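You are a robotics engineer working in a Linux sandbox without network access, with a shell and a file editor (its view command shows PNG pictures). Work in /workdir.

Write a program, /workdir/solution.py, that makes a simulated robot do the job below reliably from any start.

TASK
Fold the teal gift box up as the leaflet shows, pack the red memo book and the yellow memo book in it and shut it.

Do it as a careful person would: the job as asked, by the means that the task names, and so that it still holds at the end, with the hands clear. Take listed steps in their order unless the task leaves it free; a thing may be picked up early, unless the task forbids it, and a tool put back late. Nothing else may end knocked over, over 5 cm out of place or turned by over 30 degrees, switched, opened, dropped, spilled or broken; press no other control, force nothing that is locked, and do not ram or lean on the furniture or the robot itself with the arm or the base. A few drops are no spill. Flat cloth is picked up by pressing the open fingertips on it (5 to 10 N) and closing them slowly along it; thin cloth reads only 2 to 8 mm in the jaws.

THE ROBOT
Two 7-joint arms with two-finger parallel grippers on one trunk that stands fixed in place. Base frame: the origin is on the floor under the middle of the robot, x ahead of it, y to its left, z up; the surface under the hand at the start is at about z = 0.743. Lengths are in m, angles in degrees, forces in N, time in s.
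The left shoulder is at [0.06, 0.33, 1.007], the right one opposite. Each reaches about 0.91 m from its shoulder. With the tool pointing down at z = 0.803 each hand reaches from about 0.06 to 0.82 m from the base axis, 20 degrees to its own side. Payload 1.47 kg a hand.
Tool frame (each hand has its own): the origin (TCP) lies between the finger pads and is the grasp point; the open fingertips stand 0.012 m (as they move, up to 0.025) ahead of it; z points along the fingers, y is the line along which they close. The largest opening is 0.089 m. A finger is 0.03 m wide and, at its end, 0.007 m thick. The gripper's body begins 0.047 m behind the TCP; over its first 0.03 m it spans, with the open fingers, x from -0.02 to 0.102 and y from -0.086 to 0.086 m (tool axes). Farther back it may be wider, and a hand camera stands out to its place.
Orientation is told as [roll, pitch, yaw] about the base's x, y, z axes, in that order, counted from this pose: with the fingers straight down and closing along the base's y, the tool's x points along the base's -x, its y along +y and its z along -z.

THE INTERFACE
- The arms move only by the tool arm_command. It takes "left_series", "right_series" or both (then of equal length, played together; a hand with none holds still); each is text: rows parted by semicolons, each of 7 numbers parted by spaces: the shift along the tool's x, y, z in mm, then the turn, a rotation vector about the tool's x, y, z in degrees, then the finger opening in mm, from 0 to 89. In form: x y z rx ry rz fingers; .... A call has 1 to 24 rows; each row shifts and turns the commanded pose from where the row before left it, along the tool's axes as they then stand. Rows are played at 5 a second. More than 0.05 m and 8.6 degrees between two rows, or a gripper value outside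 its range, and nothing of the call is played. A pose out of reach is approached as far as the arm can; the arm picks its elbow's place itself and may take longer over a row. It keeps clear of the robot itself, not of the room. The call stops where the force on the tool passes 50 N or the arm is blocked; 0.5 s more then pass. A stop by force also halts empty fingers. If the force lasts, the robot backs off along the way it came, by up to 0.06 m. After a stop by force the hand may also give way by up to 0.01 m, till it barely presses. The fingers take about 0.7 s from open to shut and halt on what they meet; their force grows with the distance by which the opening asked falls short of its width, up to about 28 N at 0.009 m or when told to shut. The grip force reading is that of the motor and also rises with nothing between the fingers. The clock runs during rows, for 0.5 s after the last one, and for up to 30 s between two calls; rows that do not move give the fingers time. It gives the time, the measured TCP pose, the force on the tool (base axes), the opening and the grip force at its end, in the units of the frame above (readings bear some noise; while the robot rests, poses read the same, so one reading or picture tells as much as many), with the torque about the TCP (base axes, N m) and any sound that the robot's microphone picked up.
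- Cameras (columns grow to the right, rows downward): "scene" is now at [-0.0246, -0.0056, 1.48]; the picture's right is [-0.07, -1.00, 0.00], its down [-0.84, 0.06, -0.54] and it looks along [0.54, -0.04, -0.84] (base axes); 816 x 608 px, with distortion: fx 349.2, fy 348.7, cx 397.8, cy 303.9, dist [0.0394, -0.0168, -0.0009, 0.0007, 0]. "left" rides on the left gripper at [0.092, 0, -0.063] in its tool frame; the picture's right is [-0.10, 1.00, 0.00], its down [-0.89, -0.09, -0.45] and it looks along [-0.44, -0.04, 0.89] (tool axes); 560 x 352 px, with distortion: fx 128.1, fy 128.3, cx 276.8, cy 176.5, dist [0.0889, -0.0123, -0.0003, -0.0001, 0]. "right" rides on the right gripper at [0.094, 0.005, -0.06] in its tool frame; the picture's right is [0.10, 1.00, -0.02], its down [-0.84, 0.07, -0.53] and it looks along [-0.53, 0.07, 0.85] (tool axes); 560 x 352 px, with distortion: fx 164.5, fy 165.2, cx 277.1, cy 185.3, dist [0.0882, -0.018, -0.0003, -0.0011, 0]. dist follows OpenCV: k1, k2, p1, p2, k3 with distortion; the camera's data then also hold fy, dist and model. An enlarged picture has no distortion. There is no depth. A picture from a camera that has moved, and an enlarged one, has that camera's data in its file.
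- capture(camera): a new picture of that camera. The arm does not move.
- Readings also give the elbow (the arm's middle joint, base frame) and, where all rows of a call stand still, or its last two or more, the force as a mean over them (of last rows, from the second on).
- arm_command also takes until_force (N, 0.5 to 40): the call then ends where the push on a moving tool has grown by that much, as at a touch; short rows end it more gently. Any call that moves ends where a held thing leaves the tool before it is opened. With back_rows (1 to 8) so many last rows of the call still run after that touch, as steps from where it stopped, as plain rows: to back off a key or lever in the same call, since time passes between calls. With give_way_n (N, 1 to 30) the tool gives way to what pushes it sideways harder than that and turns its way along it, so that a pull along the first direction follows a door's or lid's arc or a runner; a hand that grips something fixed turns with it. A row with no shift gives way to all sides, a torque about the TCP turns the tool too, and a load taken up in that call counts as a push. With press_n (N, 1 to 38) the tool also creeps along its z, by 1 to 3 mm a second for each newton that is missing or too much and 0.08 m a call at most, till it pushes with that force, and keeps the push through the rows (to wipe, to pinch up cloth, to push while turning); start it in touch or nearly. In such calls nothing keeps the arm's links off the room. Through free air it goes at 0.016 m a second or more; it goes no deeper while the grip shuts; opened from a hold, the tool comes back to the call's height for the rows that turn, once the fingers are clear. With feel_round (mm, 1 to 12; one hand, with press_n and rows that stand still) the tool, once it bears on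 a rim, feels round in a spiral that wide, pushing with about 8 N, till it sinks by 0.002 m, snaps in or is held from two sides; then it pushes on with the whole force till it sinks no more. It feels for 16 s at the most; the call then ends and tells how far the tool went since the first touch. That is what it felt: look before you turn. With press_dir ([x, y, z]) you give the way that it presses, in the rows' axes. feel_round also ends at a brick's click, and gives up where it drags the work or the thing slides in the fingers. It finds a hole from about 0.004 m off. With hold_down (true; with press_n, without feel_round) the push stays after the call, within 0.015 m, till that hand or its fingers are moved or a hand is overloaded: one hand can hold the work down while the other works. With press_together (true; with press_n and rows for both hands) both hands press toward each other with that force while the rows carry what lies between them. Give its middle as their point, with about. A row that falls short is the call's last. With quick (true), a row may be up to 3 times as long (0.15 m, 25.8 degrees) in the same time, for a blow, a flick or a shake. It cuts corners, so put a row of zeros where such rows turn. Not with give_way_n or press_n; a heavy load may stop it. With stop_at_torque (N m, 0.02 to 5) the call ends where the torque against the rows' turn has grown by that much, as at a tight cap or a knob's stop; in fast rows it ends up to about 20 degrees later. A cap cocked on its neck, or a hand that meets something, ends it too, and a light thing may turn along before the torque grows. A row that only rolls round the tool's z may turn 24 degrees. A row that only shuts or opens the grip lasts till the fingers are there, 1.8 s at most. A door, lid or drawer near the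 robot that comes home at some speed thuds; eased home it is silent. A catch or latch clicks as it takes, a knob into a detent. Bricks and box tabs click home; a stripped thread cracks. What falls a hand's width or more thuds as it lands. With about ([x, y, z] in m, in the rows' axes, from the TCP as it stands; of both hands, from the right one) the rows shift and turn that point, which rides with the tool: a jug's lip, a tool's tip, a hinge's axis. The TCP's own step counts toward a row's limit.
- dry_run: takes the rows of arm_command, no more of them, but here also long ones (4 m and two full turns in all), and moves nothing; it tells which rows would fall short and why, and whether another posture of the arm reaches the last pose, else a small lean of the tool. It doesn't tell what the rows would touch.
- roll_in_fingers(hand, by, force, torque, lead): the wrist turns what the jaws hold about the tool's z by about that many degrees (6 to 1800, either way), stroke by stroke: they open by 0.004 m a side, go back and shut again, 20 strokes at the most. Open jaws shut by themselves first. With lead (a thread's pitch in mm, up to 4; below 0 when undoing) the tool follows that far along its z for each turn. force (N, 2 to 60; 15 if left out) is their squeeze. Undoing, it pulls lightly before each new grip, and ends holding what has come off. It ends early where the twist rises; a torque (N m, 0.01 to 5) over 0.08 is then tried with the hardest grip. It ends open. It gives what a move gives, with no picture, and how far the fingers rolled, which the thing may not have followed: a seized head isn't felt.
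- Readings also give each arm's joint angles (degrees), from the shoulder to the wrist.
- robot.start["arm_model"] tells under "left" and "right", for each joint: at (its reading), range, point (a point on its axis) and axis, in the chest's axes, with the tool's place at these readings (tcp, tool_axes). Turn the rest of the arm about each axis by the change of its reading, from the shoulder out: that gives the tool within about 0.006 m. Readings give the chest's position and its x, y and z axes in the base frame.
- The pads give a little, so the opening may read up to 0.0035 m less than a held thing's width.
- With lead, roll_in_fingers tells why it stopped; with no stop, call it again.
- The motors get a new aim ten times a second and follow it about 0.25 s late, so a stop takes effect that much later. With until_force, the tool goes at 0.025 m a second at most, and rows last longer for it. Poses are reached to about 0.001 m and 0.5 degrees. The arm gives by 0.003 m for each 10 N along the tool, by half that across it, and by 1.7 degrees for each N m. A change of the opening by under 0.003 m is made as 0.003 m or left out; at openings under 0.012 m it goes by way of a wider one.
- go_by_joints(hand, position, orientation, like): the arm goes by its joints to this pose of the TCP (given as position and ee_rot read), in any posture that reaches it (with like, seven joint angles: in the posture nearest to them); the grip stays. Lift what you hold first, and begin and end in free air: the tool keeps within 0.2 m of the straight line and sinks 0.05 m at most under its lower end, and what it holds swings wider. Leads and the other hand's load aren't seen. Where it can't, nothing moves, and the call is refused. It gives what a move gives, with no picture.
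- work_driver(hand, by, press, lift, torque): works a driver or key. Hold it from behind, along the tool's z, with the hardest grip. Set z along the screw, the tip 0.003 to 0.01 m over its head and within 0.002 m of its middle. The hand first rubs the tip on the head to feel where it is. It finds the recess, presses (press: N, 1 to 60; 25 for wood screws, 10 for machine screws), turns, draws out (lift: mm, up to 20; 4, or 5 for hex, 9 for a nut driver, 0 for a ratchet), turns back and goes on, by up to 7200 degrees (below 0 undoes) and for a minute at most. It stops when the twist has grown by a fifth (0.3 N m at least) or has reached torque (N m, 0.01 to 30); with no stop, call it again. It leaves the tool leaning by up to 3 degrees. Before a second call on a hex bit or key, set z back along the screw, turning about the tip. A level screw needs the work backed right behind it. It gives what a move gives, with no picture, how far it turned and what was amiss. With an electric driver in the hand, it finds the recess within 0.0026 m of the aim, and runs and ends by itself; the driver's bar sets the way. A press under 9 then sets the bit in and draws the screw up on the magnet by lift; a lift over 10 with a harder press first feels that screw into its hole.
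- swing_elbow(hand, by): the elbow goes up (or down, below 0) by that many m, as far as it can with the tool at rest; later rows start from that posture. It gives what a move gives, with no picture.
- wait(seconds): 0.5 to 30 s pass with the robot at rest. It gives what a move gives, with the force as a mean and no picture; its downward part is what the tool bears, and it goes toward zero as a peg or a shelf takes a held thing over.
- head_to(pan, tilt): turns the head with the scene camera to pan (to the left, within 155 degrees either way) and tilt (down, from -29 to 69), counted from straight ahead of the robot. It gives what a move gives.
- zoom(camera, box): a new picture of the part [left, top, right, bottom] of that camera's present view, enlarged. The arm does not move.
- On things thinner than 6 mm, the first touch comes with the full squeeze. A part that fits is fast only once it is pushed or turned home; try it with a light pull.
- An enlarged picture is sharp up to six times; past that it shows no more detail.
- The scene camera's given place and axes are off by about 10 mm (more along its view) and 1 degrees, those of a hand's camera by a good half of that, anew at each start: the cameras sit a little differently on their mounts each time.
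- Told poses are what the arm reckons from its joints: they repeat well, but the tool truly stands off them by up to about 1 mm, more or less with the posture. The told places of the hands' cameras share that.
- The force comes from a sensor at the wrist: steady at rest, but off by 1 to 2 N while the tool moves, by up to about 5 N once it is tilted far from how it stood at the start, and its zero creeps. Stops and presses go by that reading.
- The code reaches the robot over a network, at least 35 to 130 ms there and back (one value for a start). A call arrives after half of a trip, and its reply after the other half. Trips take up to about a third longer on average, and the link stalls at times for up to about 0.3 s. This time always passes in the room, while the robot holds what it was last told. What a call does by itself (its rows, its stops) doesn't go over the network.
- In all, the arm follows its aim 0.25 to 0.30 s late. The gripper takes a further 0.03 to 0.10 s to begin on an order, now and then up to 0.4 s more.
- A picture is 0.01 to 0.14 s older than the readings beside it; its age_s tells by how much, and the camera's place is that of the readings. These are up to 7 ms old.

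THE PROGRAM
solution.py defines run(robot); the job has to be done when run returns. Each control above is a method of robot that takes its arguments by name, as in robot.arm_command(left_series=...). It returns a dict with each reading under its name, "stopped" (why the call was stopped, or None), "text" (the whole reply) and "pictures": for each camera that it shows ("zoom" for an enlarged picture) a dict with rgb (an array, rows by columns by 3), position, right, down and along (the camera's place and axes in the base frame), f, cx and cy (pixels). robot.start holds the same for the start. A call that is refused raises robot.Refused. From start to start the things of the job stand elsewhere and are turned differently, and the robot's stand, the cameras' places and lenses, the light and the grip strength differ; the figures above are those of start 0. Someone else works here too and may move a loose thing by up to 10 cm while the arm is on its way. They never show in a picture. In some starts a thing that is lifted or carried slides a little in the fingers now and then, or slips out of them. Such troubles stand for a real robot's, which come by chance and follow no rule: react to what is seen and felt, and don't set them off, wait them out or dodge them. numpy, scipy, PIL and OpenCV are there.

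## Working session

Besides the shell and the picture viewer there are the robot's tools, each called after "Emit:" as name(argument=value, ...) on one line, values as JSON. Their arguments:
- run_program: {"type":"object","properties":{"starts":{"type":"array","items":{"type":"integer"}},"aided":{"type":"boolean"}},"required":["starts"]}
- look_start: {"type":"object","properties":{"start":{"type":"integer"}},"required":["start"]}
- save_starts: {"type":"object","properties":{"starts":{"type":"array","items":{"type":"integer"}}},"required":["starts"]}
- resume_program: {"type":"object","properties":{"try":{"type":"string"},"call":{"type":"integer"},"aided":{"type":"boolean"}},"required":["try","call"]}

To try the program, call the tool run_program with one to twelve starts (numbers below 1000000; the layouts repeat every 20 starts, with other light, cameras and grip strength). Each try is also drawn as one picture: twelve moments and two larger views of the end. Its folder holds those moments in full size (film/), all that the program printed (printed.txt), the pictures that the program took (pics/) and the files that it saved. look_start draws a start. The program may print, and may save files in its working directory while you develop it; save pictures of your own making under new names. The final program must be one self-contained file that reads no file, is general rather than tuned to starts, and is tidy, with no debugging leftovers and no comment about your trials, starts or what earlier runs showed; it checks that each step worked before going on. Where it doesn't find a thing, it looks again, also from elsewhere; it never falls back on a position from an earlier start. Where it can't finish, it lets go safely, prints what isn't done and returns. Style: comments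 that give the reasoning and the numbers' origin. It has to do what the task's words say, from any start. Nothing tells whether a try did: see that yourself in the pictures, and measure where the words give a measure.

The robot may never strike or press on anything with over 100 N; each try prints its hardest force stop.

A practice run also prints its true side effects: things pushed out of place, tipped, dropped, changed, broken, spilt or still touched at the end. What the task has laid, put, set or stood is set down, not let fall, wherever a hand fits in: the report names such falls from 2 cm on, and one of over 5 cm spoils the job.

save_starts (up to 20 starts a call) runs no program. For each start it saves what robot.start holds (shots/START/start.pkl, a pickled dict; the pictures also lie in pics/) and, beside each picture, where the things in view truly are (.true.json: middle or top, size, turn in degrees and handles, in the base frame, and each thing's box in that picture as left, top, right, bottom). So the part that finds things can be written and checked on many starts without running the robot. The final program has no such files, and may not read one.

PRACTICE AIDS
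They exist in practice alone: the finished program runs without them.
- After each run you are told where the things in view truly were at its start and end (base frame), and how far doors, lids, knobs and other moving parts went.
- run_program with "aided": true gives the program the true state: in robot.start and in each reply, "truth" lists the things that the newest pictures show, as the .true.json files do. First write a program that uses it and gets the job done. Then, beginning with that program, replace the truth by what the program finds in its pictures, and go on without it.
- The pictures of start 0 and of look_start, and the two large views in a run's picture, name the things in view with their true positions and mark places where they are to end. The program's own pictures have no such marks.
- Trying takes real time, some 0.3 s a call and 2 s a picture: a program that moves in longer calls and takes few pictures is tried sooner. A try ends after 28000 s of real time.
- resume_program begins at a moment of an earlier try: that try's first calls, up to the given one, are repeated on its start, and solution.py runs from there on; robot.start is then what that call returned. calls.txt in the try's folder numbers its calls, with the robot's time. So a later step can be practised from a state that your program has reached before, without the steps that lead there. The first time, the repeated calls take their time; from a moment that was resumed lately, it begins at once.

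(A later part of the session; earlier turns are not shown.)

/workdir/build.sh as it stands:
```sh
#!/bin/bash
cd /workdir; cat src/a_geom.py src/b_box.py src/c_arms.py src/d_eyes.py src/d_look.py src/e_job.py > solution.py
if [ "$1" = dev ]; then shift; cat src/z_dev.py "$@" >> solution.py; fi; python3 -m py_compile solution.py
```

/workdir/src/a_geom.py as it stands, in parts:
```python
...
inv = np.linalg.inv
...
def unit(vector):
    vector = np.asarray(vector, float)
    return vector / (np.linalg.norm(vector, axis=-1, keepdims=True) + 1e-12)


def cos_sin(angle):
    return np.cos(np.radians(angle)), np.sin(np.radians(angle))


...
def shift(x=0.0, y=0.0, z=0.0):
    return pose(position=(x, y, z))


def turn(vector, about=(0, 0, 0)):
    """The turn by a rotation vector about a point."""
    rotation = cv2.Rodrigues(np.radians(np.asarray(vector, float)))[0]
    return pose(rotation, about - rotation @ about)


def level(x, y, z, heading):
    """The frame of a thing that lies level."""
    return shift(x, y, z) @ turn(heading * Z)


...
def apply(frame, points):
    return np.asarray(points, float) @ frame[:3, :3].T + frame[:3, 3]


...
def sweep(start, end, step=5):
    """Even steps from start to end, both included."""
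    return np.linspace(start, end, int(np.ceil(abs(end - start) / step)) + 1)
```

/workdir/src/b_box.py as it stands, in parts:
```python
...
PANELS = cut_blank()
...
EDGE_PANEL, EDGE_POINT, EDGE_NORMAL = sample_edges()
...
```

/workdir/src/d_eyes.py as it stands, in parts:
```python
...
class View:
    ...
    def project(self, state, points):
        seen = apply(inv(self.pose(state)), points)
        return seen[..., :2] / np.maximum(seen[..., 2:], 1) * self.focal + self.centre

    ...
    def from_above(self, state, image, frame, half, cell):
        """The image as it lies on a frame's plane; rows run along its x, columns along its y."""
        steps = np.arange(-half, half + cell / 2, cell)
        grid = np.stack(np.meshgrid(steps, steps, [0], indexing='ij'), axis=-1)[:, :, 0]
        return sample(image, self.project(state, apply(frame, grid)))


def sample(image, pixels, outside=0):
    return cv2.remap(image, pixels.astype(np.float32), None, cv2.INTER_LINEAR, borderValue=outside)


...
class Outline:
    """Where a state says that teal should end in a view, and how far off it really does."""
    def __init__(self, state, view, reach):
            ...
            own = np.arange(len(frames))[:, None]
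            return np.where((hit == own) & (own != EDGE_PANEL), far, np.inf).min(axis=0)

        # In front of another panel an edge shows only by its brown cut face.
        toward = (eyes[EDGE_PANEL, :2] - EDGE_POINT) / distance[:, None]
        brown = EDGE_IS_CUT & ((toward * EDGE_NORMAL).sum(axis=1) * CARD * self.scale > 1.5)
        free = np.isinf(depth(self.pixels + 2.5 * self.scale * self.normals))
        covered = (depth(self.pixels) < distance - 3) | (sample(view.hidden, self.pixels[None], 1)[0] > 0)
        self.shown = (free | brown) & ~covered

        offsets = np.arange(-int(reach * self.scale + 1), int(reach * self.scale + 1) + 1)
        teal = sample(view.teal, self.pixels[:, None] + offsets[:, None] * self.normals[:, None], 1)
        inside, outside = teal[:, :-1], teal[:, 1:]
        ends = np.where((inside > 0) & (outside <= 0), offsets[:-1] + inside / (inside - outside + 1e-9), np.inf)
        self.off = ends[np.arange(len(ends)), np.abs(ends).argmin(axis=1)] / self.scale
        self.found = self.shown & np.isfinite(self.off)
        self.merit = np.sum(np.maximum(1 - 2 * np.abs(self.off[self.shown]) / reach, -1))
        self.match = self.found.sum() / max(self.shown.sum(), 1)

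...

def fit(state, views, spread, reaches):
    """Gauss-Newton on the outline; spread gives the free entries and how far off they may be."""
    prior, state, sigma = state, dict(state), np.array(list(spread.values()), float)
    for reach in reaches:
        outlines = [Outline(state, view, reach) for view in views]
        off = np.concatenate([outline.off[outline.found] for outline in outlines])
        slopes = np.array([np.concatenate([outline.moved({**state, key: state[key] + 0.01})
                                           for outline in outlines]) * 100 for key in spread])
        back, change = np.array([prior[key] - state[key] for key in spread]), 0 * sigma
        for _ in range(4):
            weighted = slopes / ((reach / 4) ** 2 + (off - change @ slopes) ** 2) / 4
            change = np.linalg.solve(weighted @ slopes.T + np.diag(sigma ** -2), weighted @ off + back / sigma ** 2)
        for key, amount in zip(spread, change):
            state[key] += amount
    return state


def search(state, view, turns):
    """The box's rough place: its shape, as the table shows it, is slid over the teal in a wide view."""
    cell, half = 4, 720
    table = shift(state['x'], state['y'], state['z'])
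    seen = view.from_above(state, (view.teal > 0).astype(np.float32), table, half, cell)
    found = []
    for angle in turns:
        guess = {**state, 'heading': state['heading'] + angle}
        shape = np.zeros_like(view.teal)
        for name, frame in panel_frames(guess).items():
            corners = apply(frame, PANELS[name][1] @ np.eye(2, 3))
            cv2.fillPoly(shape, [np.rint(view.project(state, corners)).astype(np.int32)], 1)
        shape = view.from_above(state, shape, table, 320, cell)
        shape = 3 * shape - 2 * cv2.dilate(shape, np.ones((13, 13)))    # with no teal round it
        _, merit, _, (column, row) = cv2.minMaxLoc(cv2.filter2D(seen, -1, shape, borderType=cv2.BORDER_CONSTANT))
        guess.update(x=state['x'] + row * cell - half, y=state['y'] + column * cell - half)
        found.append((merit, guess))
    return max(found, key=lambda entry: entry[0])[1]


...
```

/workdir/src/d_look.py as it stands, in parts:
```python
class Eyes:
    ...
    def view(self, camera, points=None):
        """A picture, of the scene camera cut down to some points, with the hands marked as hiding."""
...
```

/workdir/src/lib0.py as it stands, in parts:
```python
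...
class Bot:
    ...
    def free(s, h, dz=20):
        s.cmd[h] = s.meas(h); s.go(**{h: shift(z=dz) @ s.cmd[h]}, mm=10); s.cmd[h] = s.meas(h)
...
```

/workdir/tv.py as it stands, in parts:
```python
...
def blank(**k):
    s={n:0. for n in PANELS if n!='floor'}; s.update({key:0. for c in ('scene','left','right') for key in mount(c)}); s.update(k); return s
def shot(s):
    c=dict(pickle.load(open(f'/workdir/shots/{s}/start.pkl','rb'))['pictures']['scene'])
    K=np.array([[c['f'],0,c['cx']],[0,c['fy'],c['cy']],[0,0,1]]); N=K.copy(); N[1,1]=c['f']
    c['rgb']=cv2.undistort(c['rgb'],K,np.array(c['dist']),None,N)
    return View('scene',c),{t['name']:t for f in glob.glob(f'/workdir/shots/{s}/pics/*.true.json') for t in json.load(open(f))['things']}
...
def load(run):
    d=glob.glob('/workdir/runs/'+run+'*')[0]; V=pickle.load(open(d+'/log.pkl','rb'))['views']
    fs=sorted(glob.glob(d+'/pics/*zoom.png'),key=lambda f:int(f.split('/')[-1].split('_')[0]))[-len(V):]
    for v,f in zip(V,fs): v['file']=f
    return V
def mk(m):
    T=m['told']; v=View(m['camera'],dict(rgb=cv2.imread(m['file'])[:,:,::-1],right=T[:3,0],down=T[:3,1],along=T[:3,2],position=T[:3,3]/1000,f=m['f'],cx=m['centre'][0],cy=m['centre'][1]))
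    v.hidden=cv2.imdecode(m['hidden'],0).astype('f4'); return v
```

View /workdir/pics/m.png

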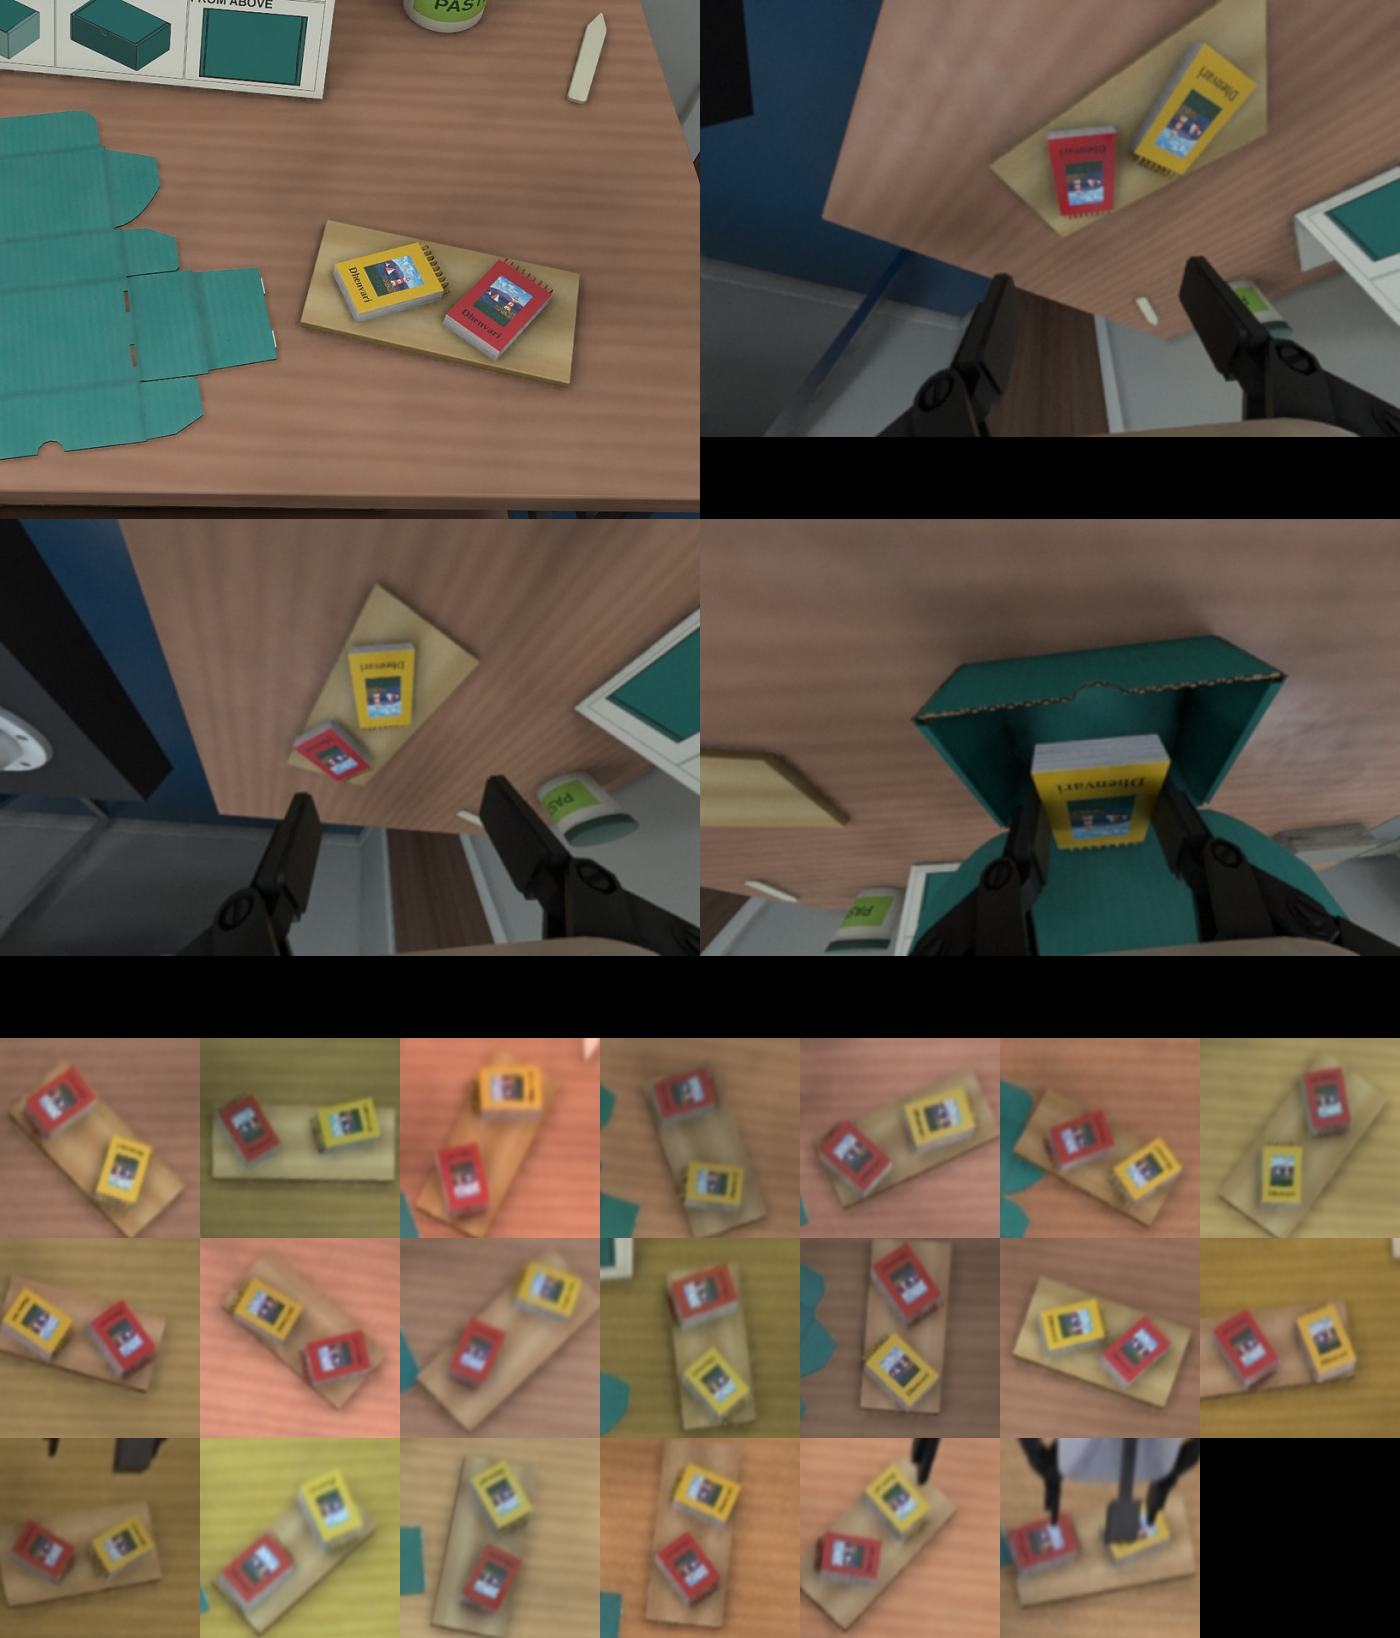

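```bash
cd /workdir && python3 - <<'EOF'
s=open('src/d_eyes.py').read()
s=s.replace("""        self.merit = np.sum(np.maximum(1 - 2 * np.abs(self.off[self.shown]) / reach, -1))
""","""        self.hits = np.sum(1 - np.abs(self.off[self.found]) / reach)
""")
s=s.replace("def fit(state, views, spread, reaches):","def fit(state, views, spread, reaches, kind=Outline):").replace("outlines = [Outline(state, view, reach) for view in views]","outlines = [kind(state, view, reach) for view in views]")
s=s.replace("""        self.shown = (free | brown) & ~covered
""","""        buried = np.array([name.endswith('ear') and state[name.split()[0] + ' inner'] > 45 for name in PANELS])
        self.shown = (free | brown) & ~covered & ~buried[EDGE_PANEL]
""")
s=s.replace("def search(state, view, turns):",'''def track(state, view, creases):
    """The state that fits a view best, with the box's place and these creases free."""
    def refined(start, reaches):
        spread = {name: 8 if abs(start[name]) > 5 else 1 for name in creases}
        return fit(start, [view], {'x': 8, 'y': 8, 'heading': 4, **spread}, reaches)

    state = refined(state, (20, 14, 10, 7, 5, 3))
    for name in creases:
        now = Outline(state, view, 5)
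        gains = {}
        for angle in sweep(0, 130, 4):
            other = Outline({**state, name: angle}, view, 5)
            gains[angle] = other.hits - now.hits - max(0, other.shown.sum() - now.shown.sum()) / 2
        if max(gains.values()) > 3:
            state = refined({**state, name: max(gains, key=gains.get)}, (7, 5, 3))
    return refined(state, (3, 2))


def search(state, view, turns):''')
s+='''SPIRAL = 6      # a book's spiral stands out from its cover by this much


def cover_colour(view, colour):
    red, green, blue = cv2.split(view.rgb)
    return red - np.maximum(green, blue) if colour == 'red' else np.minimum(red, green) - blue


def cover_frame(book):
    return level(book['x'], book['y'], book['z'], book['heading']) @ turn(book['pitch'] * Y)


class Cover:
    """Like Outline, for the four edges of a book's cover: where its colour falls off most steeply."""

    ALONG = np.linspace(-0.4, 0.4, 12)
    OUTWARD = np.repeat([X, Y, -X, -Y], len(ALONG), axis=0)
    RIM = OUTWARD / 2 + np.cross(Z, OUTWARD) * np.tile(ALONG, 4)[:, None]

    def __init__(self, book, view, reach):
        self.view, self.pixels = view, self.edges(book, view)
        along = self.edges(book, view, np.cross(Z, self.OUTWARD)) - self.pixels
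        self.scale = np.linalg.norm(along, axis=1).mean()
        self.normals = unit(along)[:, ::-1] * (-1, 1)
        offsets = sweep(-reach - 1, reach + 1, 0.25)
        colour = sample(cover_colour(view, book['colour']),
                        self.pixels[:, None] + self.scale * offsets[:, None] * self.normals[:, None])
        fall = colour[:, :-8] - colour[:, 8:]
        self.off = offsets[4:-4][fall.argmax(axis=1)]
        self.found = fall.max(axis=1) > max(6, 0.1 * np.median(colour[:, 0]))
        self.match = np.mean(self.found & (np.abs(self.off) < 1.5))

    def edges(self, book, view, step=0):
        rim = self.RIM * (book['length'], book['width'], 0)
        return view.project(book, apply(cover_frame(book), rim + step))

    def moved(self, book):
        return ((self.edges(book, self.view) - self.pixels) * self.normals).sum(axis=1)[self.found] / self.scale


def spot_book(state, view, colour, around):
    """The best place for a cover: a frame of its colour with less of it both inside and outside."""
    cell, half = 3, 450
    plane = shift(around[0], around[1], state['z'] + 25)
    seen = view.from_above(state, cover_colour(view, colour), plane, half, cell)
    grid = np.stack(np.meshgrid(*[sweep(-66, 66, cell)] * 2, [0], indexing='ij'), axis=-1)[:, :, 0]
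    found = []
    for heading in sweep(0, 170, 10):
        size = np.abs(apply(turn(-heading * Z), grid)[..., :2] / (42, 27)).max(axis=-1)
        zones = (size < 0.5, (size > 0.7) & (size < 0.95), (size > 1.1) & (size < 1.3))
        inside, frame, outside = (cv2.filter2D(seen, -1, zone / zone.sum()) for zone in zones)
        merits = np.maximum(frame - inside, 0) * np.maximum(frame - outside, 0)
        _, merit, _, (column, row) = cv2.minMaxLoc(merits)
        found.append((merit, heading, *apply(plane, (row * cell - half, column * cell - half, 0))))
    _, heading, x, y, z = max(found)
    return {**state, 'colour': colour, 'x': x, 'y': y, 'z': z, 'heading': heading, 'pitch': 0,
            'length': 84, 'width': 55}


def spiral_end(book, view):
    """1 or -1: the end of the cover along which the rings make the picture flicker."""
    def flicker(end):
        rings = [[(end * (book['length'] / 2 + out), across, 0) for across in sweep(-22, 22, 1)]
                 for out in (-2, 0, 2, 4)]
        return np.abs(np.diff(sample(view.rgb, view.project(book, apply(cover_frame(book), rings))), axis=1)).mean()
    return max((1, -1), key=flicker)


'''
open('src/d_eyes.py','w').write(s)
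EOF
cat > t6.py <<'EOF'
from tv import *
def err(b,t):
    F=level(*(np.array(t['centre'])*1000),t['yaw']+90); return np.r_[apply(inv(F),[b['x'],b['y'],b['z']])-[0,0,t['size'][2]*500],(b['heading']-t['yaw'])%180-90,b['length']-t['size'][1]*1000,b['width']-t['size'][0]*1000]
SP=dict(x=5,y=5,heading=8,length=5,width=4)
if __name__=='__main__':
  for s in range(20):
    v,T=shot(s); st=blank(z=T['teal gift box']['centre'][2]*1000-1); o=[]
    for c in ('red','yellow'):
        b=fit(spot_book(st,v,c,(500,-100)),[v],SP,(7,5,3),Cover); o+=[err(b,T[c+' memo book']),'%.2f'%Cover(b,v,4).match]
    print(s,*o)
  for m in load('066'):
    if m['n'] in (169,172,187,190):
        v=mk(m); c='red' if m['n']<180 else 'yellow'; b=fit(spot_book(m['state'],v,c,(500,-100)),[v],SP,(7,5,3),Cover); t=m['truth'][c+' memo book']
        print(m['n'],err(b,t),Cover(b,v,4).match,spiral_end(b,v)*np.sign(cos_sin(b['heading']-t['yaw']-90)[0]))
EOF
python3 t6.py
```

```text
0 [  4.9  -8.8  -1.5   1.  -11.5  -0. ] 0.96 [ -4.4 -12.5  -1.5  -0.3 -11.1  -0.4] 0.96
1 [14.8 -5.4  1.  -0.4 -6.7  0.6] 1.00 [ -5.4 -17.7   1.   -0.5  -8.7   1.7] 0.98
2 [-14.4 -18.4  -0.5   0.2 -11.6  -0.7] 0.69 [ 14.2  -6.5  -0.5  -1.  -10.4   0.7] 0.65
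3 [-5.9 -0.8  1.   0.3 -9.5  0.1] 0.90 [ -3.8  -1.4   1.    0.7 -10.5   0.4] 0.98
4 [  0.8  -2.   -0.5   0.6 -11.2   0.2] 1.00 [ -6.3   6.   -0.5  -0.5 -11.2  -0.1] 0.98
5 [-12.5  26.6  -1.    0.4  -9.5  -0.3] 0.98 [-5.9 27.8  0.  -0.6 -9.3  0.4] 0.98
6 [-7.2  8.4  0.5 -1.2 -7.8  1. ] 0.98 [-2.5 -6.8  0.5 -1.  -8.4 -0.4] 1.00
7 [-29.3 -13.6  -0.5   1.3 -11.   -1. ] 1.00 [-30.1  -5.1  -0.5   1.  -11.   -0.4] 0.98
8 [ -7.6  -8.5   0.   -0.2 -10.3   0. ] 1.00 [ -1.3  -7.2   0.   -0.2 -10.2   0.6] 1.00
9 [-33.    3.3  -1.5  -0.3  -5.7   1.6] 0.94 [-14.4 -32.   -0.5  -1.2  -5.6   3.7] 0.85
10 [-18.6   4.5   0.    1.   -9.3   0.3] 0.98 [  4.7  10.9   0.    0.6 -10.4   1. ] 1.00
11 [-18.4  17.4  -1.5  -0.8  -9.4   0.8] 1.00 [  2.9 -15.7  -1.5  -1.   -9.6   0.7] 1.00
12 [ 6.1 -4.9 -1.  -0.3 -7.8  0.1] 1.00 [ 6.5  2.5 -1.  -0.8 -8.9  0.3] 1.00
13 [-11.8 -17.3  -1.5  -0.3 -11.4  -1.1] 1.00 [ -0.8  20.8  -1.5  -0.1 -11.7  -1.7] 0.98
14 [-18.3 -24.1   0.5  -0.3  -8.2   0.5] 0.96 [23.5 -0.   0.5 -0.8 -9.3  0.7] 0.98
15 [-8.1  4.2 -1.5  0.5 -8.6  0.1] 0.96 [ -9.4  -3.1  -1.5   0.7 -12.4   1.3] 0.56
16 [ -3.6  -2.3  -1.    0.6 -10.2  -0.8] 1.00 [ -6.5  -4.8  -1.    0.6 -10.9   0.1] 1.00
17 [-15.    2.9   1.5  -0.2  -7.3   1.5] 1.00 [  4.1 -10.4   1.5   0.4  -6.4   2.2] 0.96
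18 [33.2 -5.   1.5  0.6 -7.5  1.8] 0.96 [-40.3 -19.2   1.5   0.8  -6.5   1.6] 0.96
19 [-13.3   9.6  -1.    0.4  -8.3   1.8] 0.88 [-484.9  177.4   -1.    49.7   -8.    -1. ] 0.15
169 [-4.4 -0.3 -0.5  0.  -9.7 -0.5] 0.9166666666666666 1.0
172 [-2.9 -1.1 -0.5 -0.1 -9.  -0.2] 1.0 1.0
187 [-4.2  0.6 -0.5 -0.2 -9.7 -0.6] 0.9375 1.0
190 [-2.9  0.3 -0.5 -0.4 -9.  -0.2] 1.0 1.0
```

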